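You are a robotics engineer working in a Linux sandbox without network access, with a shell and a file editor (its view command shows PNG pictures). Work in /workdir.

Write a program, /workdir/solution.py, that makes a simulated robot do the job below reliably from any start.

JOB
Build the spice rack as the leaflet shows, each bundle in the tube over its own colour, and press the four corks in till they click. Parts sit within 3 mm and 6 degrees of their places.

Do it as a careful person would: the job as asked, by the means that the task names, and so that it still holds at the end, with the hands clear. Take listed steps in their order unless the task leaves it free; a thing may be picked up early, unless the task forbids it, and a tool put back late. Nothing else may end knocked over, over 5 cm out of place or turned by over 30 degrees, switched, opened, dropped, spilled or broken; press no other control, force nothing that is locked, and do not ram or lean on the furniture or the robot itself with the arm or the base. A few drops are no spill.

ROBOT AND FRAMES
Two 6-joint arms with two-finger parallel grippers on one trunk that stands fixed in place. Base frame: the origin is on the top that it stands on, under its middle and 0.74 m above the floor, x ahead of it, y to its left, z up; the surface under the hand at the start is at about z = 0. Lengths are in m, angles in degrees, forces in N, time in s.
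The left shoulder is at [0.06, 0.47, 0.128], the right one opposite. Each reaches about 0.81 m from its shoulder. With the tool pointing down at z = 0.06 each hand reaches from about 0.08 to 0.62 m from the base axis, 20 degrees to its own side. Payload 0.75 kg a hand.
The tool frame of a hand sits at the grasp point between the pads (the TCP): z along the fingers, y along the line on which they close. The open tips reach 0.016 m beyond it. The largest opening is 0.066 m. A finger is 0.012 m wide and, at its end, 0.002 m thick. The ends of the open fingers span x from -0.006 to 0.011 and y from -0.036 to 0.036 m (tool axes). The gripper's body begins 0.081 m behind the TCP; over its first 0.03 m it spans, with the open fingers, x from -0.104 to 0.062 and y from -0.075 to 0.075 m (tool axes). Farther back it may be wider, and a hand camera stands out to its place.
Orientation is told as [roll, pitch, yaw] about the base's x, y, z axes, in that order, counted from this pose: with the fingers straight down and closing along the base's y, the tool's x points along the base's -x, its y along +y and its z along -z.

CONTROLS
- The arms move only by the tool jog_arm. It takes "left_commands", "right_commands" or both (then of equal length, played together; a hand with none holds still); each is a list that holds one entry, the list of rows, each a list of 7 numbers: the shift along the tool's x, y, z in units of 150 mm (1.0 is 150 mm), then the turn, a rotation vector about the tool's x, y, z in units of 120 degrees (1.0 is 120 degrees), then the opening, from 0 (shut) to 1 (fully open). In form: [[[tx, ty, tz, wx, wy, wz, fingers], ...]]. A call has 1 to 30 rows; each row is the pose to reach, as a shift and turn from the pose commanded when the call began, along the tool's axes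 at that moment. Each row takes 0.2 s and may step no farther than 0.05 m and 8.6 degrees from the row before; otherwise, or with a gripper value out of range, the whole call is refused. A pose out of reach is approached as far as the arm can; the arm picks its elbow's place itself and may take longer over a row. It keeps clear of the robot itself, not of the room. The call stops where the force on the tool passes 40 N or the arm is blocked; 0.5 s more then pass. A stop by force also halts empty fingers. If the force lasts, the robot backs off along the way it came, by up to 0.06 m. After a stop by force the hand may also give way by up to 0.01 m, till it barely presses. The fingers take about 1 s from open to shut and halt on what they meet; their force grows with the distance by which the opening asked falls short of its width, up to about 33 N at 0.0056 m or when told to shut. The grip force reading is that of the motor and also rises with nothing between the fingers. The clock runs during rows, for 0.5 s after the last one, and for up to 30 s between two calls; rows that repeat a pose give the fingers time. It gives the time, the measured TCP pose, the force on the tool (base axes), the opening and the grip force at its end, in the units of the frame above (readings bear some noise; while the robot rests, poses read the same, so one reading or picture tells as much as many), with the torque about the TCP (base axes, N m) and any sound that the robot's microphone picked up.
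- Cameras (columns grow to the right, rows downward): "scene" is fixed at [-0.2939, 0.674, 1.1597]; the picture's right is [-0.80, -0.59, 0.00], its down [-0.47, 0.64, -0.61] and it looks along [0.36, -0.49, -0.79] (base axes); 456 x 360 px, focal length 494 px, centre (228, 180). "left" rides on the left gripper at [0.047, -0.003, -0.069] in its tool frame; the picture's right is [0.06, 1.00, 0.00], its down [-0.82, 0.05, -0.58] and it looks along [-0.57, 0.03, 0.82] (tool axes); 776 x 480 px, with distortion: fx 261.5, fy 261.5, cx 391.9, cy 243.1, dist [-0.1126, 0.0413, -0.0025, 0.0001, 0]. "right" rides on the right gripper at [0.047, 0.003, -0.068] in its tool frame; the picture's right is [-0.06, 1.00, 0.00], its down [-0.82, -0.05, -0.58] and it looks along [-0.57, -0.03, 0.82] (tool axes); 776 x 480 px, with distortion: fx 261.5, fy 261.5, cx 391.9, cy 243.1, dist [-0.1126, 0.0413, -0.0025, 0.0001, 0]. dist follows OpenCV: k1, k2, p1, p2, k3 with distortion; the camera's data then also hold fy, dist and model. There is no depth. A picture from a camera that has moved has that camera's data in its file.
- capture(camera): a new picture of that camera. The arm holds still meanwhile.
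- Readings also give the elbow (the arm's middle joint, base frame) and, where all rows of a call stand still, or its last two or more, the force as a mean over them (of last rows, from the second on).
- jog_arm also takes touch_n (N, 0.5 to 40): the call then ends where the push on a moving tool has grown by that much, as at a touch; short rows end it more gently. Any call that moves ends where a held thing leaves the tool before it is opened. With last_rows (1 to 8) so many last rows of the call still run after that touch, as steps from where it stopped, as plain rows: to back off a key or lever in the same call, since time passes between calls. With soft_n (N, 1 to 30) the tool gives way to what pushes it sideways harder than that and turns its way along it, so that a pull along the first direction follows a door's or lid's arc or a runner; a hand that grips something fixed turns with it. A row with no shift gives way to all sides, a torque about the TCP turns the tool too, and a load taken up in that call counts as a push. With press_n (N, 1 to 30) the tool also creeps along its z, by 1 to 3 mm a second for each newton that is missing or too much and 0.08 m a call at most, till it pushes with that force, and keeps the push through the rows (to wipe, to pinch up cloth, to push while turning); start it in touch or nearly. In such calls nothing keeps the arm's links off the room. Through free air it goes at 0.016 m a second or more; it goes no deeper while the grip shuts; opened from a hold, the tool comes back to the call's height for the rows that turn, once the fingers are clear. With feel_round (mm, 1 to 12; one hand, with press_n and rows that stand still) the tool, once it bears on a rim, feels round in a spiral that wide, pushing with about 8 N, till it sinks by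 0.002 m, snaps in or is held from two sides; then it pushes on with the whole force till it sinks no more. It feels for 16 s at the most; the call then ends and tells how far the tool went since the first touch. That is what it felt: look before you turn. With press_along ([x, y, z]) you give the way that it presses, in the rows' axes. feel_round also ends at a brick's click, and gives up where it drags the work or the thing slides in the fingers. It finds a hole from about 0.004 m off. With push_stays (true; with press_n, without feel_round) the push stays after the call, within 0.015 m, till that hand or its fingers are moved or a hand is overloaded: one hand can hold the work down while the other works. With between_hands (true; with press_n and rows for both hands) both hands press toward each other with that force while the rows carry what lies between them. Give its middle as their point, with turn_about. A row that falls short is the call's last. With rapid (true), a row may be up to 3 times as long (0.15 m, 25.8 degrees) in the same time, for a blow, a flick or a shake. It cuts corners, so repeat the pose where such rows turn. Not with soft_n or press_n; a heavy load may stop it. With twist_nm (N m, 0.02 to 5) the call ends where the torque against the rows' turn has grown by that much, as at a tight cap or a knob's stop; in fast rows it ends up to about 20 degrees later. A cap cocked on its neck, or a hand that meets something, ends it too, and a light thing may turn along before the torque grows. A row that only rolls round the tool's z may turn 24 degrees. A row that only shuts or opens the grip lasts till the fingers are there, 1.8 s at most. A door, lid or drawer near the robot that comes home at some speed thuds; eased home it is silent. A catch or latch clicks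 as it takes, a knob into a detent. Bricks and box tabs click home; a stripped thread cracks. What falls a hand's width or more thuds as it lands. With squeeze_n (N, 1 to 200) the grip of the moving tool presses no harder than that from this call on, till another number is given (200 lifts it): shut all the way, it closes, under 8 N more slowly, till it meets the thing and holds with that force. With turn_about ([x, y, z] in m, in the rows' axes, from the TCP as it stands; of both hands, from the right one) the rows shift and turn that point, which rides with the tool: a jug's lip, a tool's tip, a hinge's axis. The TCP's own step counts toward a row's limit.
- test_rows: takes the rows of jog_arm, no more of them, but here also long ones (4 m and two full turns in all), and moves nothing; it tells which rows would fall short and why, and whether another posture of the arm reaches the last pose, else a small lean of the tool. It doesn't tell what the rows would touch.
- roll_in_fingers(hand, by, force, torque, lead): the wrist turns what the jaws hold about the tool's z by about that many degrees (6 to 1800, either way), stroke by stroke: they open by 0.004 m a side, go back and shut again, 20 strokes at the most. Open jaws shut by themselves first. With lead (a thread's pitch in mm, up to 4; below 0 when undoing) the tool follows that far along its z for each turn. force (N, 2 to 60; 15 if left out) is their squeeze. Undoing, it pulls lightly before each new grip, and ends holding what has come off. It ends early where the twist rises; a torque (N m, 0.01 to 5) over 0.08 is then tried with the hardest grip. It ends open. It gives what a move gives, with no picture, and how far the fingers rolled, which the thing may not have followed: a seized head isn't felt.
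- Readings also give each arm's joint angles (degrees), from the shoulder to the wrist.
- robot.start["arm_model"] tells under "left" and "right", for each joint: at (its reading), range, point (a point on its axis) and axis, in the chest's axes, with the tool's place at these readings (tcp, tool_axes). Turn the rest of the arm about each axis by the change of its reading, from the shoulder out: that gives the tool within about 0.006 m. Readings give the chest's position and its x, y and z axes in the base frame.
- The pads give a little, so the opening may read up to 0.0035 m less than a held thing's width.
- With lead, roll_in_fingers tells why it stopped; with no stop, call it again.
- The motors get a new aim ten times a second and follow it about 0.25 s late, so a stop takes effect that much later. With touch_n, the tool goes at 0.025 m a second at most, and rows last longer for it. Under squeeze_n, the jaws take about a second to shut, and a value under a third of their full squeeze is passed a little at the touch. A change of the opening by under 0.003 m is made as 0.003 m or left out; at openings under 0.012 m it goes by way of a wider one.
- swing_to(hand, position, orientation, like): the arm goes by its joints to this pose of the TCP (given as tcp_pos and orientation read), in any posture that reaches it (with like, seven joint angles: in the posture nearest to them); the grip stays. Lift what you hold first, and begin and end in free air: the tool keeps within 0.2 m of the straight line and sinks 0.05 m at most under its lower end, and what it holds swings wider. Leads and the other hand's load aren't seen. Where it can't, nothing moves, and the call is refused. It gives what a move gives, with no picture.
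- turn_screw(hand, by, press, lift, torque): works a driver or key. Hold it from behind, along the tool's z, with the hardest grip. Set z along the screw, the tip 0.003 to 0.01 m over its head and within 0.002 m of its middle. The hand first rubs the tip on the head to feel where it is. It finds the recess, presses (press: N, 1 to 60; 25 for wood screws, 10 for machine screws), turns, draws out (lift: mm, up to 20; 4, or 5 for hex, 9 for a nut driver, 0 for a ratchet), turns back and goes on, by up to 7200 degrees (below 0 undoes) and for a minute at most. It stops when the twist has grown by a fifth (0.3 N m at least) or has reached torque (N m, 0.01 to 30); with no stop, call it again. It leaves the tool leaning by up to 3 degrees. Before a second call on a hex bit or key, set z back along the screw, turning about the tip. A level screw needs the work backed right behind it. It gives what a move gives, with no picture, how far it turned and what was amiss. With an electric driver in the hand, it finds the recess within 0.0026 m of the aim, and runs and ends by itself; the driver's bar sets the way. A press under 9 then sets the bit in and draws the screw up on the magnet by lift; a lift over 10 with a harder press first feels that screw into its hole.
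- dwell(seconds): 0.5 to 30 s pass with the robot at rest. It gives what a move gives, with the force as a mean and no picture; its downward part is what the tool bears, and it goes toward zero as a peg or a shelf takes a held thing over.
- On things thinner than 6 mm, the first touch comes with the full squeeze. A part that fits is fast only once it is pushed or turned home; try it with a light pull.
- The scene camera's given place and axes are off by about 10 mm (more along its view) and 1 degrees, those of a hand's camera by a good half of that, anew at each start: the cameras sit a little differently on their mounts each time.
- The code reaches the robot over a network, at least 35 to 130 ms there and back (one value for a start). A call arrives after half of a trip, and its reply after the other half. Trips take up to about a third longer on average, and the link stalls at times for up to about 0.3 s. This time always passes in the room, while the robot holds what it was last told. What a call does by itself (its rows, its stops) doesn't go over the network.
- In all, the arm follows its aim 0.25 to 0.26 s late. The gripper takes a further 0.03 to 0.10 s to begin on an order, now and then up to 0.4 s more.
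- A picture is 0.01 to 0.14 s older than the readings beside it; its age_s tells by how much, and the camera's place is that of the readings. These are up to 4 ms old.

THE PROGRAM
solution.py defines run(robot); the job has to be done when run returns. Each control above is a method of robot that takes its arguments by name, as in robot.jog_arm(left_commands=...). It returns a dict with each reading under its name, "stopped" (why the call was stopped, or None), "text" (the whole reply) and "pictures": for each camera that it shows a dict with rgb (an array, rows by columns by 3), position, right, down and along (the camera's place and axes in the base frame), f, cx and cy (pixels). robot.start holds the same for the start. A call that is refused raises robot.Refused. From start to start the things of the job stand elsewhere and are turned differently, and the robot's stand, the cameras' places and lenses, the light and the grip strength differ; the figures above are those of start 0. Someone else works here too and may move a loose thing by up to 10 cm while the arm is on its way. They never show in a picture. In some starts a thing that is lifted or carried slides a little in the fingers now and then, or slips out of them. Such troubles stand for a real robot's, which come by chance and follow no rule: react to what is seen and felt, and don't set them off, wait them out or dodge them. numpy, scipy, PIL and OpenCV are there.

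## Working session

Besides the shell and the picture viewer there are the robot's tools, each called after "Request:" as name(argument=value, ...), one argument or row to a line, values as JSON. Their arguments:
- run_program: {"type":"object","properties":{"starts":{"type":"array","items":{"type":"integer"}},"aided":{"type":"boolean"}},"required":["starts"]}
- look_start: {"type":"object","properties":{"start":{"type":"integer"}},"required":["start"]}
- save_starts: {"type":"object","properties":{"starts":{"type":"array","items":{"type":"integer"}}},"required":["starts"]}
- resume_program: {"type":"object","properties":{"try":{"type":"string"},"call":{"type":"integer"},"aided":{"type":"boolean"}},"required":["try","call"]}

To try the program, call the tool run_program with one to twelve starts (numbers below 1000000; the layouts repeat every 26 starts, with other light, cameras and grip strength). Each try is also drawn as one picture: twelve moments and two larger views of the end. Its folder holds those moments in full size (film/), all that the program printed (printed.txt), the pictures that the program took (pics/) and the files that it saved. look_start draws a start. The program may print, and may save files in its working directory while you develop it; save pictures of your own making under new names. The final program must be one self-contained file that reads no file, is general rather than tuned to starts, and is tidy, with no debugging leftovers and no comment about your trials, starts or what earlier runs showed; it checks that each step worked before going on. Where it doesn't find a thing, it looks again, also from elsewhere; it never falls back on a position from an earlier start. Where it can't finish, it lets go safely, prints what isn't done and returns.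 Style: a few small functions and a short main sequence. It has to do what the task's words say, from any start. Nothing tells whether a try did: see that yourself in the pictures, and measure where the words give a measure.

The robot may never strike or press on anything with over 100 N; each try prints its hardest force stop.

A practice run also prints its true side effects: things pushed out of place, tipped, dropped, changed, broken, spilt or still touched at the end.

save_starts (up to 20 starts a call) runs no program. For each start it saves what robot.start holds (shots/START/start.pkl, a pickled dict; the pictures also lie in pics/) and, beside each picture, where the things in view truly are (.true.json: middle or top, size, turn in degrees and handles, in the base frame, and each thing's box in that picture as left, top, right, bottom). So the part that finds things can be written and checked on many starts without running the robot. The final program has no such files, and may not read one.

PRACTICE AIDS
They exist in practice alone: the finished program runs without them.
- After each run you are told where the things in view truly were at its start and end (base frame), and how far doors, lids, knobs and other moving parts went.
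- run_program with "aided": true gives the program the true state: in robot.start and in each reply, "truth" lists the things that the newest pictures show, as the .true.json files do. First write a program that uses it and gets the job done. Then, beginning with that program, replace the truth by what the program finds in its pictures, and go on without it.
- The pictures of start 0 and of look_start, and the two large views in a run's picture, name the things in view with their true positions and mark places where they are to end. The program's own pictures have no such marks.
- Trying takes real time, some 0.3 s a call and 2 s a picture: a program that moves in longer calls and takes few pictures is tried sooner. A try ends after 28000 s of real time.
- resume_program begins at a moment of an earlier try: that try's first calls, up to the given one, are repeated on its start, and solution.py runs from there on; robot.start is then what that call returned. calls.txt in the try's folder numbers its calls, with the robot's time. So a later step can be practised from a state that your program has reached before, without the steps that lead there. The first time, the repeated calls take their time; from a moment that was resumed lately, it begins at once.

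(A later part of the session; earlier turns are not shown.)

```bash
cd /workdir && cat src/a_geom.py src/b_shapes.py src/d_arm.py
```

```text
"""Builds the spice rack: posts, rail, tubes, bundles, corks.

Both arms are first calibrated on the rack's foot. Each part is then found in the hand cameras,
picked up, measured in the grip by the other hand's camera, eased into its place and checked.
Poses are 4x4 matrices in the base frame, in metres; the shapes are written in millimetres.
"""
import contextlib
import copy
import itertools
from collections import namedtuple
from dataclasses import dataclass, replace

import cv2
import numpy as np
from scipy.ndimage import uniform_filter1d
from scipy.optimize import least_squares, linear_sum_assignment
from scipy.spatial import ConvexHull
from scipy.spatial.transform import Rotation

X, Y, Z = np.eye(3)
DEG, MM = np.pi / 180, 1e-3
DOWN = np.diag([-1.0, 1.0, -1.0])
inv, norm = np.linalg.inv, np.linalg.norm


class Trouble(Exception):
    """A step did not work out."""


class Lost(Trouble):
    """The part is not in the fingers any more."""


# ---------------------------------------------------------------- poses and solids

def rot(vector):
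    return cv2.Rodrigues(np.array(vector, float))[0]


def rotvec(matrix):
    return Rotation.from_matrix(matrix[:3, :3]).as_rotvec()


def pose(rotation=np.eye(3), position=(0, 0, 0)):
    matrix = np.eye(4)
    matrix[:3, :3], matrix[:3, 3] = rotation, position
    return matrix


def shift(vector):
    return pose(position=vector)


def twist(six):
    return pose(rot(six[3:]), six[:3])


def flat(x, y, yaw):
    return pose(rot(Z * yaw), (x, y, 0))


def move(matrix, points):
    return np.asarray(points) @ matrix[:3, :3].T + matrix[:3, 3]


def unit(vector):
    return vector / (norm(vector, axis=-1, keepdims=True) + 1e-12)


def bearing(vector):
    return np.arctan2(vector[1], vector[0])


def blend(start, end, share):
    """The pose that lies this share of the way from start to end."""
    turned = rot(rotvec(end @ inv(start)) * share) @ start[:3, :3]
    return pose(turned, start[:3, 3] + (end - start)[:3, 3] * share)


def leaning(azimuth, tilt, roll=0.0):
    """Tool axes with the fingers leaning out of the vertical toward the azimuth."""
    return rot(Z * azimuth) @ rot(-Y * tilt) @ DOWN @ rot(Z * roll)


def disc(radius, z, x=0, corners=24):
    angle = np.arange(corners) * 2 * np.pi / corners
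    radius = radius * (1 + 3.3 / corners ** 2)
    return np.c_[x + radius * np.cos(angle), radius * np.sin(angle), np.full(corners, z)] * MM


def rod(radius, z0, z1, corners=24):
    return np.vstack([disc(radius, z0, 0, corners), disc(radius, z1, 0, corners)])


def rect(xs, ys, z):
    return np.array([[xs[i], ys[j], z] for i, j in ((0, 0), (1, 0), (1, 1), (0, 1))]) * MM


def box(xs, ys, zs):
    return np.vstack([rect(xs, ys, z) for z in zs])


class Hull:
    """Convex pieces, each spanned by two rings of corners: their planes and points on them."""

    def __init__(self, pieces, spacing=10):
        self.planes = np.array([self.faces(piece) for piece in pieces])
        self.skin = np.vstack([self.dots(piece, spacing * MM) for piece in pieces])

    @staticmethod
    def faces(piece):
        planes = np.unique(ConvexHull(piece).equations.round(6), axis=0)
        return np.resize(planes, (14, 4))

    @staticmethod
    def dots(piece, spacing):
        def line(a, b, **options):
            return np.linspace(a, b, int(norm(b - a, axis=-1).max() / spacing) + 2, **options)

        low, high = np.split(piece, 2)
        rings = [*line(low, high), *((end + end.mean(0)) / 2 for end in (low, high))]
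        points = np.vstack([line(a, b)[1:] for ring in rings
                            for a, b in zip(ring, np.roll(ring, 1, 0))])
        return points[np.unique((points / spacing * 1.5).round(), axis=0, return_index=True)[1]]


def planes_of(bodies):
    return np.concatenate([hull.planes @ inv(where) for hull, where in bodies])


def skin_of(bodies):
    return np.vstack([move(where, hull.skin) for hull, where in bodies])


def heights(planes, points):
    """How far each point lies outside each plane: pieces by planes by points."""
    points = np.c_[points, np.ones(len(points))].astype(np.float32)
    return (planes.reshape(-1, 4).astype(np.float32) @ points.T).reshape(len(planes), 14, -1)


def gap(bodies, planes):
    return float(heights(planes, skin_of(bodies)).max(1).min())


# ---------------------------------------------------------------- what the parts look like

# A paint is a colour relative to the table top's, as log red/green, log blue/green, log
# brightness and thin-line darkness, and the change of colour to expect on entering its edge.
Paint = namedtuple("Paint", "mean spread edge")
DARKER, REDDER, YELLOWER, HAZY = (-0.6, -0.6, -0.6), (1.4, -1.4, 0), (0.6, 0.6, -1.2), "hazy"
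BASALT = Paint((0.15, 0.10, -0.8, 0), (0.09, 0.07, 0.7, 9), None)
PIT = Paint((0.15, 0.08, -2.5, 0), (0.4, 0.4, 1.1, 9), DARKER)
LABEL = Paint((0.3, -0.6, -0.4, 0), (0.9, 0.45, 1.0, 9), None)
BORE = Paint(None, None, DARKER)
WOOD = Paint((0.70, -0.45, -1.0, 0), (0.2, 0.35, 0.8, 9), REDDER)
CORK_TAN = Paint((0.50, -0.44, -0.5, 0), (0.11, 0.17, 0.6, 9), REDDER)
BAND_TAN = Paint((0.39, -0.29, -0.3, 0), (0.12, 0.17, 0.6, 9), REDDER)
GLASS = Paint((0.03, 0.0, -0.2, 0.07), (0.08, 0.07, 0.7, 0.055), HAZY)
PAPER = Paint((0.15, 0.01, 0.25, 0), (0.08, 0.08, 0.45, 9), None)
BARE = Paint((0, 0, -0.1, 0), (0.06, 0.07, 0.7, 9), None)
SPICES = {
    "vanilla": Paint((0.33, -0.03, -1.7, 0), (0.2, 0.2, 0.8, 9), DARKER),
    "cinnamon": Paint((0.73, -0.52, -1.0, 0), (0.25, 0.4, 0.9, 9), REDDER),
    "lemongrass": Paint((-0.07, -0.78, -0.7, 0), (0.17, 0.42, 0.9, 9), YELLOWER),
    "vetiver": Paint((0.28, -0.34, -0.35, 0), (0.09, 0.15, 0.8, 9), YELLOWER),
}

SOCKETS, POST_HOLES = (-69, -23, 23, 69), (-110, 110)
LABELS = [rect((x - 17, x + 17), (-39, -25), 33) for x in SOCKETS]

# look: painted pieces, the foremost first; rests: the ways it may lie on the table; sure: the
# least match from above and the least outline fit that count as seeing it; holds: the points
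# to take it by; width: across the fingers; reversible: either end may lead.
@dataclass(eq=False)
class Kind:
    name: str
    look: list
    hull: Hull
    rests: list
    sure: tuple
    holds: list = ()
    width: float = 0
    reversible: bool = False


def lying(anchor, radius):
    return pose(rot(Y * np.pi / 2), np.array([-anchor, 0, radius]) * MM)


def holes(socket, post, z):
    return [disc(socket, z, x) for x in SOCKETS] + [disc(post, z, x) for x in POST_HOLES]


FOOT = Kind("foot", [(PIT, holes(13.4, 7.2, 33)), (LABEL, LABELS),
                     (BASALT, [box((-130, 130), (-42, 42), (3, 33))])],
            Hull([box((-130, 130), (-42, 42), (0, 33))]), [np.eye(4)], (0.3, 0.65))
BOARD = np.vstack([rect((0, 1), (-210, 210), 5), rect((149, 150), (-210, 210), 266)])
LEAFLET = Kind("leaflet", [(PAPER, [BOARD])],
               Hull([np.vstack([rect((-6, 190), (-213, 213), 0), rect((145, 160), (-213, 213), 270)])]),
               [np.eye(4)], (0.15, 0.5))
LEAFLET_EDGE = replace(LEAFLET, look=[(PAPER, [rect((0, 16), (-210, 210), 0)]),
                                      (BARE, [rect((-20, -2), (-210, 210), 0)])])
RAIL = Kind("rail", [(BORE, holes(13.7, 7.5, 15)), (WOOD, [box((-130, 130), (-23, 23), (0, 15))])],
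            Hull([box((-130, 130), (-23, 23), (0, 15))]), [np.eye(4)], (0.42, 0.5),
            [(x, 0, 7.5) for x in (0, -23, 23, -46, 46)], 46 * MM, True)
POST = Kind("post", [(WOOD, [rod(10.4, 20, 80), rod(6.9, 0, 100)])],
            Hull([rod(10.5, 20, 80, 12), rod(7, 0, 100, 12)]), [lying(50, 10.5)], (0.42, 0.5),
            [(0, 0, 62), (0, 0, 69)], 21 * MM, True)
TUBE = Kind("tube", [(BAND_TAN, [rod(13.3, 128, 140)]), (GLASS, [rod(13, 2, 160)])],
            Hull([rod(13, 0, 160, 12)]), [lying(134, 13)], (0.21, 0.05),
            [(0, 0, 118), (0, 0, 146)], 26 * MM)
CORK = Kind("cork", [(CORK_TAN, [rod(14.4, 12, 25.5), np.vstack([disc(9, 0), disc(10.2, 12)])])],
            Hull([rod(14.5, 12, 26, 12), rod(10, 0, 12, 12)]), [np.eye(4)], (0.5, 0.35),
            [(0, 0, 21)], 29 * MM)
BUNDLES = {name: Kind(name + " bundle", [(paint, [rod(7, 0, 136)])], Hull([rod(8, 0, 136, 12)]),
                      [lying(68, 8)], (0.35, 0.2), [(0, 0, 122)], 16 * MM, True)
           for name, paint in SPICES.items()}
SITE = Kind("rack", [], Hull([box((-130, 130), (-23, 23), (0, 108)), box((-84, 84), (-15, 15), (0, 187))]), [], ())
KIT = [(RAIL, 1), (POST, 2), (CORK, 4), *((kind, 1) for kind in BUNDLES.values()), (TUBE, 4)]

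FINGER = Hull([np.vstack([rect((-6, 6), (0, 2), 16), rect((-38, 38), (0, 26), -50)]),
               box((-35, 35), (0, 26), (-76, -50))], 7)
HAND = Hull([box((-38, 32), (-77, 77), (-103, -73)), box((30, 64), (-18, 18), (-120, -62)),
             box((-110, -30), (-27, 27), (-135, -86)), rod(38, -235, -100, 8)], 18)
FOREARM = Hull([rod(38, -30, 270, 8)], 35)
ARM_BASE = Hull([rod(100, -128, -70, 12), rod(58, -70, 100, 12)], 50)
TRUNK = Hull([rod(55, 0, 70, 12), rod(35, 70, 900, 12)], 200)
UNSEEN = Hull([box((0, 900), (-900, 900), (0, 35)),
               np.vstack([rect((470, 900), (-400, 400), 0), rect((620, 900), (-400, 400), 270)])], 2000)
TABLE = Hull([box((-2000, 2000), (-2000, 2000), (-500, 0))], 4000)


class Part:
    def __init__(self, kind, where, home=False):
        self.kind, self.pose, self.home = kind, where, home

    @property
    def body(self):
        return self.kind.hull, self.pose

    @property
    def middle(self):
        return move(self.pose, self.kind.hull.skin.mean(0))


# ---------------------------------------------------------------- the arms

WIDE_OPEN = 0.066
# For each joint: how much the upper arm, forearm and hand weigh on it; and in degrees its
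# friction, its further friction for each metre of that lever, and its sag for each metre.
BURDEN = np.array([[0, 0, 0], [1, 0.75, 0.25], [0, 1, 0.4], [0, 0, 1], [0, 0, 1], [0, 0, 0]])
FRICTION, LOAD_FRICTION, SAG = np.array([[0.15, 0.46, 0.37, 0.13, 0.24, 0.17],
                                         [0, 1.64, 0.13, 0.56, 0.15, 0],
                                         [0, 3.36, 1.23, 2.31, 1.09, 0]]) * DEG


def camera_pose(picture):
    axes = np.c_[picture["right"], picture["down"], picture["along"]]
    return pose(Rotation.from_matrix(axes).as_matrix(), picture["position"])


class Arm:
    """One arm's kinematics and moves. Joints and poses are the true ones, as calibrated."""

    def __init__(self, robot, side):
        model = robot.start["arm_model"][side]
        self.robot, self.side, self.partner = robot, side, None
        self.signs = np.array([-1, 1, 1, -1, 1, -1]) if side == "left" else np.ones(6)
        self.limits = np.sort([self.radians(ends) for ends in np.transpose(model["range"])], axis=0)
        spans = np.diff([*np.array(model["point"])[[1, 3, 5]], model["tcp"]], axis=0)
        waist, shoulder = self.radians(model["at"])[:2]
        self.shoulder = np.add(model["point"][1], robot.start["chest position"])
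        self.links = norm(spans, axis=1)
        self.bend = np.arctan2(spans[0] @ rot(Z * waist) @ X, spans[0, 2]) - shoulder
        self.errors = np.zeros(12)
        self.load, self.grip, self.opening, self.table_colour = None, None, WIDE_OPEN, None
        self.note(robot.start)
        self.aim, self.trim = self.read, 0
        self.mount = inv(self.forward(self.read)) @ camera_pose(robot.start["pictures"][side])

    def radians(self, angles):
        return np.delete(angles, 2) * self.signs * DEG

    def note(self, reply):
        axes = Rotation.from_euler("xyz", reply[self.side + "_orientation"], degrees=True).as_matrix()
        rough = self.radians(reply[self.side + "_joint angles"])
        fine = self.postures(pose(axes @ DOWN, reply[self.side + "_tcp_pos"]), -1)
        self.read = next((q for q in fine if abs(q - rough).max() < DEG), rough)
        self.width, self.reply = reply[self.side + "_width"], reply

    def call(self, control, **arguments):
        reply = getattr(self.robot, control)(**arguments)
        self.note(reply)
        self.partner.note(reply)

    def forearm(self, q):
        waist = rot(Z * q[0])
        elbow = self.shoulder + waist @ rot(Y * (q[1] + self.bend)) @ Z * self.links[0]
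        return pose(waist @ rot(Y * (q[1] + q[2])), elbow)

    def forward(self, q):
        wrist = pose(rot(Z * q[3]) @ rot(Y * q[4]) @ rot(Z * q[5]), Z * self.links[1])
        return self.forearm(q) @ wrist @ shift(Z * self.links[2])

    def postures(self, tool, margin=4 * DEG):
        """The sets of joint angles that give this tool pose."""
        upper, fore, hand = self.links
        wrist = tool[:3, 3] - tool[:3, 2] * hand - self.shoulder
        cosine = (wrist @ wrist - upper ** 2 - fore ** 2) / (2 * upper * fore)
        if abs(cosine) >= 1:
            return []
        elbow, waist = np.arccos(cosine), bearing(wrist)
        lift = np.arccos(wrist[2] / norm(wrist)) - np.arctan2(fore * np.sin(elbow), upper + fore * cosine)
        rest = (rot(Z * waist) @ rot(Y * (lift + elbow))).T @ tool[:3, :3]
        both = np.array([[waist, lift - self.bend, elbow + self.bend, bearing(way * rest[:, 2]),
                          way * np.arccos(np.clip(rest[2, 2], -1, 1)),
                          np.arctan2(way * rest[2, 1], -way * rest[2, 0])] for way in (1, -1)])
        return [q for q in both if (q > self.limits[0] + margin).all() and (q < self.limits[1] - margin).all()]

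    def follow(self, tool, q, margin=DEG):
        """The posture for this tool pose that continues posture q, if there is one."""
        return next((new for new in self.postures(tool, margin) if abs(new - q).max() < 60 * DEG), None)

    def camera(self, read, errors=None):
        """The camera's pose at these joint readings. errors: six joint offsets, six of the mount."""
        errors = self.errors if errors is None else errors
        return self.forward(read + errors[:6]) @ self.mount @ twist(errors[6:])

    def command(self, q, way):
        """The aim that brings the soft joints to q, each coming forward (way 1) or back (-1)."""
        fore, tool = self.forearm(q), self.forward(q)
        links = [fore[:3, 3] - self.shoulder, fore[:3, 2] * self.links[1], tool[:3, 2] * self.links[2]]
        axes = [Z, fore[:3, 1], fore[:3, 1], fore[:3, 2], fore[:3, :3] @ rot(Z * q[3]) @ Y, tool[:3, 2]]
        lever = (np.cross(Z, BURDEN @ links) * axes).sum(1)
        return q - self.errors[:6] + self.trim + way * (FRICTION + LOAD_FRICTION * abs(lever)) - SAG * lever

    @property
    def q(self):
        return self.read + self.errors[:6]

    @property
    def tool(self):
        return self.forward(self.q)

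    @property
    def held(self):
        return self.tool @ inv(self.grip)

    def fingers(self, tool, opening):
        return [(FINGER, tool @ pose(rot(Z * turn)) @ shift(Y * opening / 2)) for turn in (0, np.pi)]

    def limbs(self, q):
        return [(HAND, self.forward(q)), (FOREARM, self.forearm(q))]

    def bodies(self, q):
        """The arm in this posture, with what it holds."""
        tool = self.forward(q)
        held = [(self.load.kind.hull, tool @ inv(self.grip))] if self.load else []
        return self.fingers(tool, self.width) + self.limbs(q) + held

    def aims(self, path):
        """What to command so that the joints pass through these postures."""
        steps = np.diff([self.q, *path], axis=0) / (0.06 * DEG)
        ways = itertools.accumulate(steps, lambda way, step: np.clip(way + step, -1, 1), initial=0)
        return [self.command(q, way) for q, way in zip(path, list(ways)[1:])]

    def swing(self, q):
        """Goes by the joints to this posture; by halves where that is far or the tool would stray."""
        tips = np.array([self.forward(between)[:3, 3] for between in np.linspace(self.q, q, 7)])
        straight = norm(tips - np.linspace(tips[0], tips[-1], 7), axis=1).max() < 0.12
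        level, span = tips[:, 2].min() > min(tips[[0, -1], 2]) - 0.03, abs(q - self.q).max()
        if straight and level and span < 150 * DEG and self.order_swing(q):
            if self.reply["stopped"] or abs(self.q - q).max() > 8 * DEG:
                self.aim = self.read
                self.check_hold()
                raise Trouble(f"the {self.side} arm was stopped on its way")
        elif span < 12 * DEG:
            raise Trouble(f"the {self.side} arm will not go there")
        else:
            cuts = [self.q + (q - self.q) * share for share in (0.5, 0.35, 0.65)]
            self.swing(max(cuts, key=lambda cut: min(abs(cut[4]), 15 * DEG)))
            self.swing(q)

    def order_swing(self, q):
        """Tells whether the robot took the order."""
        self.trim = 0
        aim = self.aims([q])[0]
        tool = self.forward(aim)
        angles = Rotation.from_matrix(tool[:3, :3] @ DOWN).as_euler("xyz", degrees=True)
        try:
            self.call("swing_to", hand=self.side, position=tool[:3, 3].tolist(), orientation=angles.tolist(),
                      like=np.insert(aim * self.signs / DEG, 2, 0).tolist())
        except self.robot.Refused:
            return False
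        self.aim = aim
        return True

    def jog(self, aims, **options):
        steps = [inv(self.forward(self.aim)) @ self.forward(aim) for aim in aims]
        rows = [[*(step[:3, 3] / 0.15), *(rotvec(step) / (120 * DEG)), self.opening / WIDE_OPEN]
                for step in steps]
        self.call("jog_arm", **{self.side + "_commands": [np.array(rows).tolist()]}, **options)
        self.aim = self.read if self.reply["stopped"] or "press_n" in options else aims[-1]
        self.check_hold()

    @property
    def holding(self):
        return bool(self.load) and -0.0055 < self.width - self.load.kind.width < 0.003

    def check_hold(self):
        if self.load and not self.holding:
            raise Lost(f"the {self.load.kind.name} is not in the fingers")

    def glide(self, goal, pace=0.008):
        """Moves the tool along a straight line."""
        start, path = self.tool, [self.q]
        length = max(norm((goal - start)[:3, 3]) / pace, norm(rotvec(goal @ inv(start))) / (3 * DEG))
        for share in np.linspace(0, 1, int(np.clip(length + 1, 2, 30)) + 1)[1:]:
            path.append(self.follow(blend(start, goal, share), path[-1]))
            if path[-1] is None:
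                raise Trouble(f"the {self.side} arm cannot reach along there")
        try:
            self.jog(self.aims(path[1:]))
        except self.robot.Refused as refusal:
            raise Trouble(f"the {self.side} arm cannot glide there: {refusal}") from refusal

    def steer(self, goal, tolerance=0.0012, tries=3, pace=0.004):
        """Glides through free air to the goal, again and again till the tool is close to it."""
        for _ in range(tries):
            self.glide(goal, pace)
            self.trim = self.trim + 0.3 * (self.follow(goal, self.q) - self.q)
            if norm((self.tool - goal)[:3, 3] * (1, 1, 0.5)) < tolerance:
                break

    def stir(self, goal, radius):
        """Takes the held part to its goal in small criss-cross strokes, which spare the stiff shoulder."""
        def spot(q):
            off = inv(goal) @ self.forward(q) @ inv(self.grip)
            return np.r_[off[:3, 3], rotvec(off) * norm(self.load.kind.hull.skin[:, :2], axis=1).max()]

        end, rows = self.follow(goal @ self.grip, self.q), np.arange(1, 31)
        slopes = np.transpose([(spot(end + tiny) - spot(end)) * 1e5 for tiny in np.eye(6) / 1e5])
        sideways = np.linalg.pinv(slopes * (1, 0, 1, 1, 1, 1), 1e-3)[:, :2]
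        strokes = radius * np.sin(rows * np.pi / 3) * [np.cos(rows * np.pi / 14), np.sin(rows * np.pi / 14)]
        shares = np.interp(rows, (0, 3, 30), (0, 0.45, 1))[:, None]
        self.jog(self.aims(self.q + (end - self.q) * shares + (sideways @ strokes).T))

    def open_to(self, width, **options):
        if width != self.opening:
            self.opening = width
            self.jog([self.aim], **options)
```

```bash
cd /workdir && cat src/c_vision.py src/e_world.py
```

```text
# ---------------------------------------------------------------- seeing

def remap(image, pixels):
    pixels = pixels.astype(np.float32)
    return cv2.remap(image, pixels[..., 0], pixels[..., 1], cv2.INTER_LINEAR,
                     borderMode=cv2.BORDER_REPLICATE)


class View:
    """A hand camera's picture, the camera's pose, and the planes of what blocks its sight."""

    def __init__(self, picture, camera, blocks, table_colour=None):
        self.camera, self.eye, self.blocks = camera, camera[:3, 3], blocks
        self.focal = np.array([picture["f"], picture["fy"]])
        self.centre, self.lens = np.array([picture["cx"], picture["cy"]]), picture["dist"]
        self.rgb = cv2.GaussianBlur(picture["rgb"].astype(np.float32), (0, 0), 0.7) + 6
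        self.table_colour = self.commonest() if table_colour is None else table_colour
        self.rgb *= 130 / self.table_colour

    def commonest(self):
        """The table's colour: the commonest among the bright spots where the table is."""
        spots = np.mgrid[0.08:0.55:0.01, -0.5:0.5:0.01, 0:1].reshape(3, -1).T
        colours = remap(self.rgb, self.pixel(spots[self.sees(spots)])[None])[0]
        colours = colours[colours[:, 1] > np.percentile(colours[:, 1], 30)]
        redness = colours[:, 0] / colours[:, 1]
        return np.median(colours[redness < np.percentile(redness, 20) + 0.03], 0)

    def behind(self, bodies):
        """The same view, with these bodies in its way too."""
        view = copy.copy(self)
        view.blocks = np.concatenate([self.blocks, *(planes_of([body]) for body in bodies)])
        return view

    def pixel(self, points):
        local = (points - self.eye) @ self.camera[:3, :3]
        x, y = (local[..., i] / np.maximum(local[..., 2], 1e-3) for i in (0, 1))
        k1, k2, p1, p2, _ = self.lens
        r = np.minimum(x * x + y * y, 4)
        scale = 1 + r * (k1 + r * k2)
        return np.stack([x * scale + 2 * p1 * x * y + p2 * (r + 2 * x * x),
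                         y * scale + 2 * p2 * x * y + p1 * (r + 2 * y * y)], -1) * self.focal + self.centre

    def sees(self, points):
        inside = (abs(self.pixel(points) - self.centre) < self.centre - 12).all(1)
        return inside & in_sight(self.eye, points, self.blocks)

    def contour(self, piece):
        """Points along a convex piece's silhouette, their pixels and outward normals."""
        local = (piece - self.eye) @ self.camera[:3, :3]
        depth = np.maximum(local[:, 2:], 0.012)
        flatly = local[:, :2] / depth
        order = cv2.convexHull(flatly.astype(np.float32), returnPoints=False)[:, 0]
        order = np.r_[order, order[0]]
        run = np.r_[0, np.cumsum(norm(np.diff(flatly[order], axis=0), axis=1))]
        count = int(np.clip(run[-1] * self.focal[0] / 2.5, 8, 500))
        at = np.interp((np.arange(count) + 0.5) * run[-1] / count, run, np.arange(len(run)))
        a, b, share = order[at.astype(int)], order[at.astype(int) + 1], (at % 1)[:, None]
        wa, wb = (1 - share) / depth[a], share / depth[b]
        points = (piece[a] * wa + piece[b] * wb) / (wa + wb)
        pixels = self.pixel(points)
        along = self.pixel(points + 1e-3 * (piece[b] - piece[a])) - pixels
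        return points, pixels, unit(along[:, ::-1] * (1, -1))

    def outline(self, look, where):
        """The visible edges of a part at this pose, piece by piece."""
        def free(mask, pixels):
            return remap(mask, pixels[None])[0] < 128

        cover, edges = np.zeros(self.rgb.shape[:2], np.uint8), []
        for paint, pieces in look:
            contours, before = [self.contour(move(where, piece)) for piece in pieces], cover.copy()
            for _, pixels, _ in contours:
                cv2.fillPoly(cover, [np.clip(pixels * 8, -1e5, 1e5).astype(np.int32)], 255, shift=3)
            for points, pixels, normals in contours:
                ok = free(cover, pixels + 2 * normals) & free(before, pixels - 2 * normals)
                ok &= self.sees(points)
                if ok.sum() > 2:
                    edges.append((paint, points[ok], pixels[ok], normals[ok]))
        return edges

    def strength(self, paint, pixels, normals, offsets, scale):
        """How well the paint's edge shows at these offsets along the normals. scale: pixels per mm."""
        def colour(extra):
            return remap(self.rgb, pixels[:, None] + (offsets + extra)[..., None] * normals[:, None])

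        step = colour(-1) - colour(1)
        if paint.edge == HAZY:
            beside, outer, inner, within = (colour(mm * scale).mean(2) for mm in (1.2, -0.7, -3.3, -5.2))
            lines = np.minimum(beside, within) - (outer + inner) / 2
            haze = (step * np.clip((115 - colour(1.5)) / 60, -1, 1)).mean(2)
            return uniform_filter1d(4.5 * np.clip(lines, -3, 6) + 3 * np.clip(haze, -3, 8), 11, axis=0)
        return uniform_filter1d(norm(step, axis=2) if paint.edge is None else step @ paint.edge, 3, axis=0)

    def edges(self, look, where, span):
        """Rows of: outline point, its pixel shift per metre, offset to the edge found, weight."""
        rows, offsets = [np.zeros((0, 8))], np.arange(-span, span + 0.1, 0.5)
        for paint, points, pixels, normals in self.outline(look, where):
            nudged = self.pixel(points[:, None] + 1e-5 * np.eye(3)) - pixels[:, None]
            slope = (nudged * normals[:, None]).sum(2) / 1e-5
            strength = self.strength(paint, pixels, normals, offsets, norm(slope, axis=1)[:, None] * MM)
            best = (strength * np.exp(-0.5 * (offsets / span) ** 2)).argmax(1).clip(1, len(offsets) - 2)
            a, b, c = (strength[np.arange(len(best)), best + i] for i in (-1, 0, 1))
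            offset = offsets[best] + 0.25 * np.clip((a - c) / np.minimum(a - 2 * b + c, -1e-6), -2, 2)
            rows.append(np.c_[points, slope, offset, np.clip(b / 12 - 0.3, 0, 1)])
        return np.vstack(rows)


def in_frame(camera, points):
    local = move(inv(camera), points)
    return (abs(local[:, :2]) < local[:, 2:] * (1.3, 0.85)).all(1)


def in_sight(eye, points, planes):
    """Which of the points no convex piece hides from the eye."""
    start, end = heights(planes, eye[None]), heights(planes, points)
    near = ~((start > 0) & (end > 0)).any(1).all(1) & (start > 0).any((1, 2))
    start, end = start[near], end[near]
    crossing = start / np.where(start == end, 1e-9, start - end)
    enter = np.where(start > 0, np.where(end > 0, 2, crossing), 0).max(1)
    leave = np.where((start <= 0) & (end > 0), crossing, 1).min(1)
    return (enter >= leave).all(0)


Fit = namedtuple("Fit", "pose score cover")


def fit(views, look, guess, spread, frame=None, spans=(6, 4, 3, 2, 2), start=(0,) * 6):
    """Moves the guess till its outline lies on the pictures' edges.

    spread: the expected error in mm and degrees, along and about the axes of the frame.
    The score is the share of the outline that found its edge."""
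    frame = shift(guess[:3, 3]) if frame is None else frame
    prior = np.diag(1 / (np.array(spread) * np.repeat([MM, DEG], 3)) ** 2)
    error = np.array(start, float)
    for span in spans:
        where = frame @ twist(error) @ inv(frame) @ guess
        rows = np.vstack([view.edges(look, where, span) for view in views])
        slope = rows[:, 3:6] @ frame[:3, :3]
        slope = np.c_[slope, np.cross(move(inv(frame), rows[:, :3]) - error[:3], slope)]
        wanted = rows[:, 6] + slope @ error
        for tolerance in np.geomspace(span, max(span / 5, 0.4), 6):
            weight = rows[:, 7] / (1 + ((wanted - slope @ error) / tolerance) ** 2) ** 2
            stiffness = slope.T @ (slope * weight[:, None]) + prior
            error = np.linalg.solve(stiffness, slope.T @ (weight * wanted))
    score = (rows[:, 7] * (abs(wanted - slope @ error) < 0.9)).sum() / max(len(rows), 30)
    return Fit(frame @ twist(error) @ inv(frame) @ guess, score, inv(stiffness))


CELL = 0.002


class Map:
    """The views' colours laid out on a level plane, seen from above."""

    def __init__(self, views, height, low, high):
        self.low = np.array(low[:2])
        xs, ys = (np.arange(a, b, CELL) for a, b in zip(low[:2], high[:2]))
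        spots = np.stack(np.meshgrid(xs, ys, [height]), -1)[:, :, 0]
        total, weights = 0, 1e-12
        for view in views:
            coarse = spots[::3, ::3]
            seen = view.sees(coarse.reshape(-1, 3)).reshape(coarse.shape[:2])
            seen = seen.repeat(3, 0).repeat(3, 1)[:len(ys), :len(xs)]
            ray = view.eye - spots
            weight = seen * (ray[..., 2] / norm(ray, axis=2)) ** 12 / ray[..., 2] ** 2
            total = total + weight[..., None] * remap(colour_measures(view.rgb), view.pixel(spots))
            weights = weights + weight
        self.colours, self.seen = total / weights[..., None], (weights > 1e-3).astype(np.float32)

    def erase(self, part):
        corners = (skin_of([part.body])[:, :2] - self.low) / CELL
        cv2.fillConvexPoly(self.seen, cv2.convexHull(corners.round().astype(np.int32)), 0)

    def matches(self, look, rest):
        """For each cell the best match of the part's top view, and the turn that gives it."""
        painted = [None if paint.mean is None else likeness(self.colours, paint) * self.seen
                   for paint, _ in look]
        radius = max(norm(move(rest, piece)[:, :2], axis=1).max() for _, pieces in look for piece in pieces)
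        size, best, turns = int(radius / CELL) + 5, np.full(self.seen.shape, -1.0), np.zeros(self.seen.shape)
        for yaw in np.arange(0, 2 * np.pi, max(3 * DEG, 0.005 / radius)):
            cover, scores = np.zeros((2 * size + 1,) * 2, np.uint8), []
            for (paint, pieces), image in zip(look, painted):
                inside = top_view(paint, [move(flat(0, 0, yaw) @ rest, piece) for piece in pieces], size)
                inside, cover = inside & ~cover, cover | inside
                if image is not None:
                    rim = cv2.dilate(inside, np.ones((5, 5))) & ~inside
                    stencil = inside / inside.sum() - rim / rim.sum()
                    scores.append(cv2.filter2D(image, -1, stencil, borderType=cv2.BORDER_CONSTANT))
            score = np.maximum(scores, 0).prod(0) ** (1 / len(scores))
            turns[score > best], best = yaw, np.maximum(best, score)
        return best, turns

    def candidates(self, kind, count):
        """Likely poses of a part on the table, the best first."""
        found = []
        for rest in kind.rests:
            best, turns = self.matches(kind.look, rest)
            rows, columns = np.nonzero((best == cv2.dilate(best, np.ones((11, 11)))) & (best > 0.15))
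            found += [(best[r, c], flat(*(self.low + CELL * np.array([c, r])), turns[r, c]) @ rest)
                      for r, c in zip(rows, columns)]
        return sorted(found, key=lambda item: -item[0])[:count]


def colour_measures(rgb):
    logs = np.log(rgb / 130)
    bright = logs.mean(2)
    dip = cv2.morphologyEx(bright, cv2.MORPH_BLACKHAT, np.ones((5, 5)))
    return np.dstack([logs[..., 0] - logs[..., 1], logs[..., 2] - logs[..., 1], bright, dip])


def likeness(colours, paint):
    return (1 / (1 + (((colours - paint.mean) / paint.spread) ** 2).sum(-1) ** 2)).astype(np.float32)


def top_view(paint, pieces, size):
    mask = np.zeros((2 * size + 1,) * 2, np.uint8)
    for piece in pieces:
        cv2.fillConvexPoly(mask, cv2.convexHull(((piece[:, :2] / CELL + size) * 8).astype(np.int32)), 1, shift=3)
    return mask & ~cv2.erode(mask, np.ones((3, 3)), iterations=2) if paint.edge == HAZY else mask


# ---------------------------------------------------------------- moving about and looking

SIGHT_LINE = 12 * DEG


class World:
    """The arms, what is known to be on the table, and safe ways among it all."""

    def __init__(self, robot):
        self.robot, self.arms = robot, [Arm(robot, side) for side in ("left", "right")]
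        self.arms[0].partner, self.arms[1].partner = self.arms[::-1]
        self.fixed = [(TRUNK, np.eye(4))] + [(ARM_BASE, shift(arm.shoulder)) for arm in self.arms]
        self.unseen = [(UNSEEN, np.eye(4))]
        self.parts, self.foot, self.sightings, self.built = [], None, [], {}
        self.strip, self.setbacks, self.chance = None, 0, np.random.default_rng(0)

    def things(self, *without):
        held = [arm.load for arm in self.arms]
        return self.fixed + [part.body for part in self.parts if part not in (*without, *held)]

    def obstacles(self, arm, avoid=()):
        other = arm.partner
        return planes_of([*self.things(), *self.unseen, *other.bodies(other.q), *avoid, (TABLE, np.eye(4))])

    def detours(self, arm, goal):
        """Lists of postures to go by: none, then over either end, then ever more at random."""
        def over(q):
            return [arm.follow(shift(Z * height) @ arm.forward(q), q) if height else q for height in (0, 0.05, 0.1, 0.16)]

        for a, b in sorted(itertools.product(range(4), repeat=2), key=sum):
            yield [over(arm.q)[a]] * (a > 0) + [over(goal)[b]] * (b > 0)
        for spread in np.linspace(0.4, 2, 100):
            noise = self.chance.normal((0, -0.2, -0.1, 0, 0, 0), (0.2, 0.2, 0.2, 0.3, 0.4, 0.4), (3, 6)) * spread
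            vias = np.clip(np.linspace(arm.q, goal, 3) + noise, *(arm.limits + [[0.1], [-0.1]]))
            yield from ([vias[1]], [vias[0], vias[2]])

    def clear_way(self, arm, stops, planes, margin=0.03):
        """Whether the way by these postures has room all round; near its ends, as much as there."""
        def room(q):
            return gap(arm.bodies(q), planes)

        ends = [(q, room(q) - 0.003) for q in (stops[0], stops[-1])]
        way = np.vstack([np.linspace(a, b, int(abs(b - a) @ [40, 40, 35, 15, 20, 10]) + 3)[1:]
                         for a, b in zip(stops, stops[1:])])
        return all(room(q) > min(margin, *(there + margin * abs(q - end).max() for end, there in ends))
                   for q in self.chance.permutation(way))

    def route(self, arm, goal):
        planes = self.obstacles(arm)
        for margin in (0.03, 0.015):
            for vias in self.detours(arm, goal):
                if all(q is not None and abs(q[4]) > 14 * DEG for q in vias) \
                        and self.clear_way(arm, [arm.q, *vias, goal], planes, margin):
                    return [*vias, goal]
        raise Trouble(f"the {arm.side} arm finds no free way")

    def travel(self, arm, goal):
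        for q in self.route(arm, goal):
            arm.swing(q)

    def postures(self, arm, tools, avoid=()):
        """The postures for these tool poses that have room and keep the wrist well bent."""
        planes = self.obstacles(arm, avoid)
        for tool in tools:
            for q in sorted(arm.postures(tool), key=lambda q: abs(q[3])):
                if abs(q[4]) > 15 * DEG and gap(arm.bodies(q), planes) > 0.025:
                    yield q

    def reach(self, arm, postures):
        """Goes to the first of these postures that there is a way to. Tells whether there was one."""
        for q in itertools.islice(postures, 6):
            with contextlib.suppress(Trouble):
                self.travel(arm, q)
                return True
        return False

    def park(self, arm):
        side = np.sign(arm.shoulder[1])
        tools = [pose(DOWN, (0.25, side * y, z)) for y in (0.4, 0.5) for z in (0.25, 0.32)]
        if norm((arm.tool - tools[0])[:3]) > 0.1:
            self.reach(arm, self.postures(arm, tools))

    def view(self, arm):
        """A new picture from this hand."""
        return self.view_of(arm, self.robot.capture(camera=arm.side)["pictures"][arm.side])

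    def view_of(self, arm, picture):
        other = arm.partner
        hands = planes_of(arm.fingers(arm.tool, arm.width) + other.bodies(other.q)[:4])
        hands[..., 3] -= 0.007 if self.unseen else 0.002
        view = View(picture, arm.camera(arm.read), hands, arm.table_colour)
        view.arm, view.read = arm, arm.read
        return view


def looking(arm, point, azimuth, slant, distance, roll=0):
    """The tool pose from which the hand's camera looks at the point."""
    axes = leaning(azimuth, slant, roll)
    return pose(axes @ rot(Y * SIGHT_LINE), point - axes[:, 2] * distance) @ shift(-arm.mount[:3, 3])
```

```bash
cd /workdir && cat src/f_survey.py src/g_plan.py
```

```text
# ---------------------------------------------------------------- calibrating and finding

Sighting = namedtuple("Sighting", "view part found")
ERROR_SPREAD = np.repeat([0.02, 0.06, 0.006, 0.01], 3)
TABLE_CORNERS = (0.03, -0.62), (0.7, 0.62)
LOOSELY, ON_TABLE = (20, 20, 20, 4, 4, 4), (6, 6, 0.3, 0.1, 0.1, 4)
WIDE_SPANS = (12, 8, 6, 4, 3, 2, 2)
SURVEY = [(0.2, 0.12), (0.37, 0.12), (0.48, 0.32), (0.34, 0.35), (0.2, 0.38)]
SURVEY_MORE = [(0.14, 0.22), (0.28, 0.0), (0.42, 0.02), (0.42, 0.22), (0.5, 0.45), (0.33, 0.52)]


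def adjust(world):
    """Fits both arms' errors and the sighted parts' places to all sightings. Gives the misfits."""
    parts = list(dict.fromkeys(sighting.part for sighting in world.sightings))
    floor = np.diag([2e-4] * 3 + [1e-3] * 3) ** 2
    weights = [inv(np.linalg.cholesky(4 * sighting.found.cover + floor)) for sighting in world.sightings]

    def unpack(values):
        places = [shift(part.pose[:3, 3]) @ flat(*step) @ pose(part.pose[:3, :3])
                  for part, step in zip(parts, values[24:].reshape(-1, 3))]
        return dict(zip(world.arms, values[:24].reshape(2, 12))), dict(zip(parts, places))

    def misfits(values):
        errors, places = unpack(values)
        rows = [values[:24] / np.tile(ERROR_SPREAD, 2), values[24:]]
        for (view, part, found), weight in zip(world.sightings, weights):
            expected = view.camera @ inv(view.arm.camera(view.read, errors[view.arm])) @ places[part]
            rows.append(weight @ np.r_[(expected - found.pose)[:3, 3], rotvec(expected @ inv(found.pose))])
        return np.concatenate(rows)

    start = np.r_[world.arms[0].errors, world.arms[1].errors, np.zeros(3 * len(parts))]
    best = least_squares(misfits, start, x_scale=1e-3, loss="soft_l1", f_scale=2, ftol=1e-3, max_nfev=15)
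    errors, places = unpack(best.x)
    for arm in world.arms:
        arm.errors = errors[arm]
    for part in parts:
        part.pose = places[part]
    return abs(best.fun[len(start):]).reshape(-1, 6).max(1)


def sight(view, part):
    """Fits the part in this one picture, beginning where the present calibration expects it."""
    guess = view.camera @ inv(view.arm.camera(view.read)) @ part.pose
    return Sighting(view, part, fit([view], part.kind.look, guess, LOOSELY, spans=(3, 2, 2)))


def spot_foot(view, guess=None):
    """The foot as this one picture shows it, if it does."""
    fits = [fit([view], FOOT.look, guess, LOOSELY, spans=spans)
            for spans in (WIDE_SPANS, WIDE_SPANS[3:]) if guess is not None]
    if all(found.score < 0.8 for found in fits):
        corners = TABLE_CORNERS if guess is None else (guess[:3, 3] - 0.22, guess[:3, 3] + 0.22)
        fits += [fit([view], FOOT.look, where, LOOSELY, spans=WIDE_SPANS)
                 for _, where in Map([view], 0.033, *corners).candidates(FOOT, 2)]
    return max((found for found in fits if found.score > 0.65), key=lambda found: found.score, default=None)


def tour(world, spots):
    """Pictures from each hand over these spots of its side of the table."""
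    for arm in world.arms:
        world.park(arm.partner)
        for x, y in spots:
            tools = [pose(DOWN, (x, y * np.sign(arm.shoulder[1]), z)) for z in (0.22, 0.27, 0.31)]
            if world.reach(arm, world.postures(arm, tools)):
                yield world.view(arm)


def find_foot(world, guess=None):
    for view in tour(world, [(0.26, 0.02), *SURVEY]):
        if found := spot_foot(view.behind([part.body for part in world.built.values()]), guess):
            return flat(*found.pose[:2, 3], bearing(found.pose[:, 0]))
    raise Trouble("the foot is nowhere to be seen")


def follow_foot(world):
    """Looks whether the foot was moved; what stands on it has then gone with it."""
    change, skin = find_foot(world, world.foot.pose) @ inv(world.foot.pose), skin_of([world.foot.body])
    if norm(move(change, skin) - skin, axis=1).max() > 0.004:
        for part in (world.foot, *world.built.values()):
            part.pose = change @ part.pose


def orbit(world, arm, count):
    """Sights the foot from postures as unlike as can be, refining the calibration with each."""
    def apart(q, others):
        return min(norm((q - other) * (1, 2, 1, 0.5, 1, 0.3)) for other in others)

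    world.park(arm.partner)
    top, used = move(world.foot.pose, Z * 0.033), []
    left = list(world.postures(arm, [
        looking(arm, top, azimuth * DEG, slant * DEG, distance, roll) for azimuth in range(0, 360, 30)
        for slant, distance in ((15, 0.22), (35, 0.2), (45, 0.26), (55, 0.2)) for roll in (0, np.pi)]))
    for _ in range(min(len(left), count + 5)):
        left.sort(key=lambda q: apart(q, used) if used else -apart(q, [arm.q]))
        if len(used) < count and world.reach(arm, [left.pop()]):
            view = world.view(arm)
            if found := spot_foot(view, world.foot.pose):
                world.sightings.append(Sighting(view, world.foot, found))
                used.append(arm.q)
                adjust(world)


def calibrate(world):
    """Calibrates both arms on the foot; all over again if the sightings disagree."""
    for _ in range(4):
        world.sightings = []
        for arm in world.arms:
            arm.errors = np.zeros(12)
        world.foot = Part(FOOT, find_foot(world), True)
        for arm, count in zip(world.arms * 2, (9, 9, 1)):
            orbit(world, arm, count)
        world.sightings = [sight(view, part) for view, part, _ in world.sightings]
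        scores = [[found.score for view, _, found in world.sightings if view.arm is arm] for arm in world.arms]
        if all(len(some) >= 6 and min(some) > 0.55 for some in scores) and np.median(adjust(world)) < 4:
            world.parts = [world.foot]
            return
    raise Trouble("the arms could not be calibrated")


def nearest_views(views, part, count):
    worth = {view: view.sees(skin_of([part.body])).mean() / norm(view.eye - part.middle) ** 2 for view in views}
    return [view for view in sorted(views, key=worth.get, reverse=True)[:count] if worth[view] > 2]


def find(chart, views, kind, count, known):
    """Up to count parts of this kind, the clearest first, that keep clear of the known ones."""
    found = []
    for match, guess in chart.candidates(kind, 2 * count + 3):
        part = Part(kind, guess)
        near = nearest_views(views, part, 2)
        if len(found) < count and match > kind.sure[0] and near:
            part.pose, score, _ = fit(near, kind.look, guess, ON_TABLE, shift(part.middle))
            others = planes_of([other.body for other in known + found])
            if score > kind.sure[1] and gap([part.body], others) > -0.005:
                found.append(part)
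                chart.erase(part)
    return found


def find_leaflet(chart, views):
    fits = [fit(views, LEAFLET.look, guess, (15, 15, 1, 0.1, 2, 3), spans=WIDE_SPANS)
            for _, guess in chart.candidates(LEAFLET_EDGE, 6) if guess[0, 0] > 0.7]
    best = max(fits, key=lambda found: found.score, default=None)
    return [Part(LEAFLET, best.pose, True)] if best and best.score > LEAFLET.sure[1] else []


def survey(world):
    """Looks the table over and notes where the loose parts lie; from more spots if any is missing."""
    views = []
    for spots in (SURVEY, SURVEY_MORE):
        views += tour(world, spots)
        fixed = [part for part in world.parts if part.home]
        clear = [view.behind([part.body for part in fixed if part.kind is not LEAFLET]) for view in views]
        chart, loose, missing = Map(clear, 0.012, *TABLE_CORNERS), [], 0
        if not any(part.kind is LEAFLET for part in fixed):
            leaflet = find_leaflet(chart, clear)
            fixed, missing = fixed + leaflet, not leaflet
        for kind, count in KIT:
            count -= sum(part.kind is kind for part in fixed)
            found = find(chart, clear, kind, count, fixed + loose) if count else []
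            loose, missing = loose + found, missing + count - len(found)
        world.parts = fixed + loose
        if not missing:
            break
    if any(part.kind is LEAFLET for part in world.parts):
        world.unseen = []
    if world.strip is None:
        across = skin_of([part.body for part in world.parts])[:, 1]
        world.strip = across.min() - 0.04, across.max() + 0.04
    for arm in world.arms:
        if colours := [view.table_colour for view in views if view.arm is arm]:
            arm.table_colour = np.median(colours, 0)


# ---------------------------------------------------------------- planning a transfer

# A seat, in mm in the foot's frame: where along it the part goes, the height at which it is
# let go, the height at which it ends, and the heights of the rims that it has to pass.
Seat = namedtuple("Seat", "kind x release home gates")
# A plan: the part's pose as taken, the tool in the part's frame, the fingers' opening, the
# posture above the part, the part's pose when let go, and its seat (None: on the table).
Plan = namedtuple("Plan", "cost arm part lying grip opening above goal seat", defaults=(None, None))
TILTS = np.array([-20, 0, 15, 30, 45]) * DEG
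RISE, HOVER, BACK_OFF = 0.06, 0.03, 0.035
EASY = 8.5


def cheapest(plans):
    return min(filter(None, plans), key=lambda plan: plan.cost, default=None)


def anywhere(kind):
    """The points to take a part by if it only has to go elsewhere on the table."""
    length = kind.hull.skin[:, 2].max() / MM
    return np.outer(np.linspace(0.14, 0.86, 5), Z * length) if length > 50 else kind.holds


def grasps(part, holds):
    """Ways to take a part where it lies, as (the part's pose, the tool's pose)."""
    kind = part.kind
    turned = shift(part.middle) @ flat(0, 0, np.pi) @ shift(-part.middle) @ part.pose
    for lying in [part.pose, turned][:1 + kind.reversible]:
        if kind is RAIL:
            ways = [(bearing(lying[:, 0]), tilt) for tilt in TILTS[1:]]
        elif abs(lying[2, 2]) < 0.5:
            ways = [(bearing(-lying[:, 2]), tilt) for tilt in TILTS]
        else:
            ways = itertools.product(np.arange(0, 360, 30) * DEG, TILTS[1:])
        for (azimuth, tilt), hold, roll in itertools.product(ways, holds, (0, np.pi)):
            point, axes = move(lying, np.array(hold) * MM), leaning(azimuth, tilt, roll)
            lowest = point[2] - 0.008 * np.cos(tilt) - 0.006 * abs(np.sin(tilt))
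            yield lying, pose(axes, point - axes[:, 2] * (0.008 + max(0.0015 - lowest, 0) / np.cos(tilt)))


def strain(arm, tools):
    """The easiest way to pass through these tool poses without a change of posture: cost, postures."""
    options = [(np.inf, None)]
    for q in arm.postures(tools[0]):
        path = [q]
        for tool in tools[1:]:
            path.append(None if path[-1] is None else arm.follow(tool, path[-1], 4 * DEG))
        if path[-1] is not None and abs(np.array(path)[:, 4]).min() > 14 * DEG:
            qs = np.array(path) / DEG
            limit = np.minimum(qs - arm.limits[0] / DEG, arm.limits[1] / DEG - qs).min()
            cost = sum(max(0, 1 - have / want) * 4 for have, want in
                       ((limit, 12), (abs(qs[:, 4]).min(), 35), (qs[:, 2].min(), 45)))
            options.append((cost + abs(qs[:, 3]).max() / 150, path))
    return min(options, key=lambda option: option[0])


def crowding(arm, path, opening, planes):
    """A cost for how close the open fingers and the arm come to things in these postures."""
    with_table = np.concatenate([planes, planes_of([(TABLE, np.eye(4))])])
    room = min(min(gap(arm.fingers(arm.forward(q), opening), planes), gap(arm.limbs(q), with_table) - 0.01)
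               for q in path)
    return np.interp(room / MM, (-3, 0, 2, 4, 7, 12), (30, 12, 5, 2, 0.7, 0), left=np.inf)


def pick_options(world, part, holds):
    """The ways to pick the part up, as plans that have no goal yet."""
    planes, options = planes_of(world.things(part)), []
    for arm, (lying, tool) in itertools.product(world.arms, list(grasps(part, holds))):
        cost, path = strain(arm, [shift(Z * RISE) @ tool, tool])
        if path:
            crowd, opening = min((crowding(arm, path[1:], part.kind.width + spare, planes) + 0.016 / spare,
                                  part.kind.width + spare) for spare in (0.006, 0.01, 0.016))
            cost += crowd + norm((tool[:3, 3] - part.middle)[:2]) / 0.04 + world.chance.random() * world.setbacks
            options.append(Plan(cost, arm, part, lying, inv(lying) @ tool, opening, path[0]))
    return sorted((option for option in options if option.cost < np.inf), key=lambda option: option.cost)


def release_opening(kind):
    return kind.width + 0.008


def way_in(grip, goal, entry):
    """The tool's poses over the goal, at it and backed off from it."""
    tool = goal @ grip
    return [shift(Z * (entry + HOVER)) @ tool, tool, tool @ shift(-Z * BACK_OFF)]


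def best_plan(world, options, goals, entry):
    """The cheapest of the options together with one of the goals, if any can be done."""
    best, trials = None, []
    for option, goal in itertools.product(options, goals):
        cost, path = strain(option.arm, way_in(option.grip, goal, entry))
        if path:
            trials.append((option.cost + cost + 2 * max((goal @ option.grip)[2, 2], 0), option, goal, path))
    for cost, option, goal, path in sorted(trials, key=lambda trial: trial[0]):
        if best and cost >= best.cost:
            break
        planes = planes_of(world.things(option.part))
        cost += crowding(option.arm, path, release_opening(option.part.kind), planes)
        if cost < (best.cost if best else np.inf):
            best = option._replace(cost=cost, goal=goal)
    return best


def gate_heights(seat):
    """How far above its place of release the part meets each rim."""
    return [(gate - seat.release) * MM for gate in seat.gates]


def plan_seating(world, part, seat):
    """The best way to bring the part straight to the seat."""
    place = world.foot.pose @ shift(np.array([seat.x, 0, seat.release]) * MM)
    goals = [place @ flat(0, 0, turn * DEG) for turn in range(0, 360, 180 if seat.kind is RAIL else 15)]
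    options = pick_options(world, part, seat.kind.holds)
    plan = best_plan(world, options[:100], goals, gate_heights(seat)[0])
    return plan and plan._replace(seat=seat)


def free_spots(world, part):
    """Poses for the part on the strip of the table where the kit was laid out, the roomiest first."""
    def room(where):
        across = skin_of([(part.kind.hull, where)])[:, 1]
        if across.min() < world.strip[0] or across.max() > world.strip[1]:
            return -1
        return min(gap([(part.kind.hull, where)], planes), 0.09) - 0.02 * norm(where[:3] - part.pose[:3])

    planes, centred = planes_of(world.things(part)), shift(-part.middle * (1, 1, 0)) @ part.pose
    spots = [flat(x, y, turn * DEG) @ centred for x in (0.2, 0.26, 0.32, 0.38, 0.44)
             for y in np.linspace(-0.48, 0.48, 25) for turn in range(0, 360, 45)]
    return sorted((spot for spot in spots if room(spot) > -0.02), key=room, reverse=True)


def plan_shifting(world, part, seat):
    """The best way to lay the part somewhere else, at the cost of the harder of the two transfers."""
    options = [option for option in pick_options(world, part, anywhere(part.kind)) if option.lying is part.pose]
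    trial, plans = copy.copy(world), []
    for spot in free_spots(world, part)[:400] if options else ():
        if plan := best_plan(world, options[:30], [spot], RISE - HOVER):
            shifted = Part(part.kind, spot)
            trial.parts = [shifted if other is part else other for other in world.parts]
            onward = plan_seating(trial, shifted, seat)
            plans.append(onward and plan._replace(cost=max(plan.cost, onward.cost + 2) + 1))
            if len(plans) >= 25 or onward and onward.cost < 5 and plan.cost < options[0].cost + 2:
                break
    return cheapest(plans)


def plan_next(world, seats):
    """The easiest transfer toward filling one of these seats; by way of the table where that is easier."""
    pairs = [(part, seat) for seat in seats for part in world.parts if part.kind is seat.kind and not part.home]
    best = cheapest(plan_seating(world, *pair) for pair in pairs)
    for pair in pairs:
        if not best or best.cost > EASY:
            best = cheapest([best, plan_shifting(world, *pair)])
    if not best:
        raise Trouble(f"no {seats[0].kind.name} can be taken")
    return best
```

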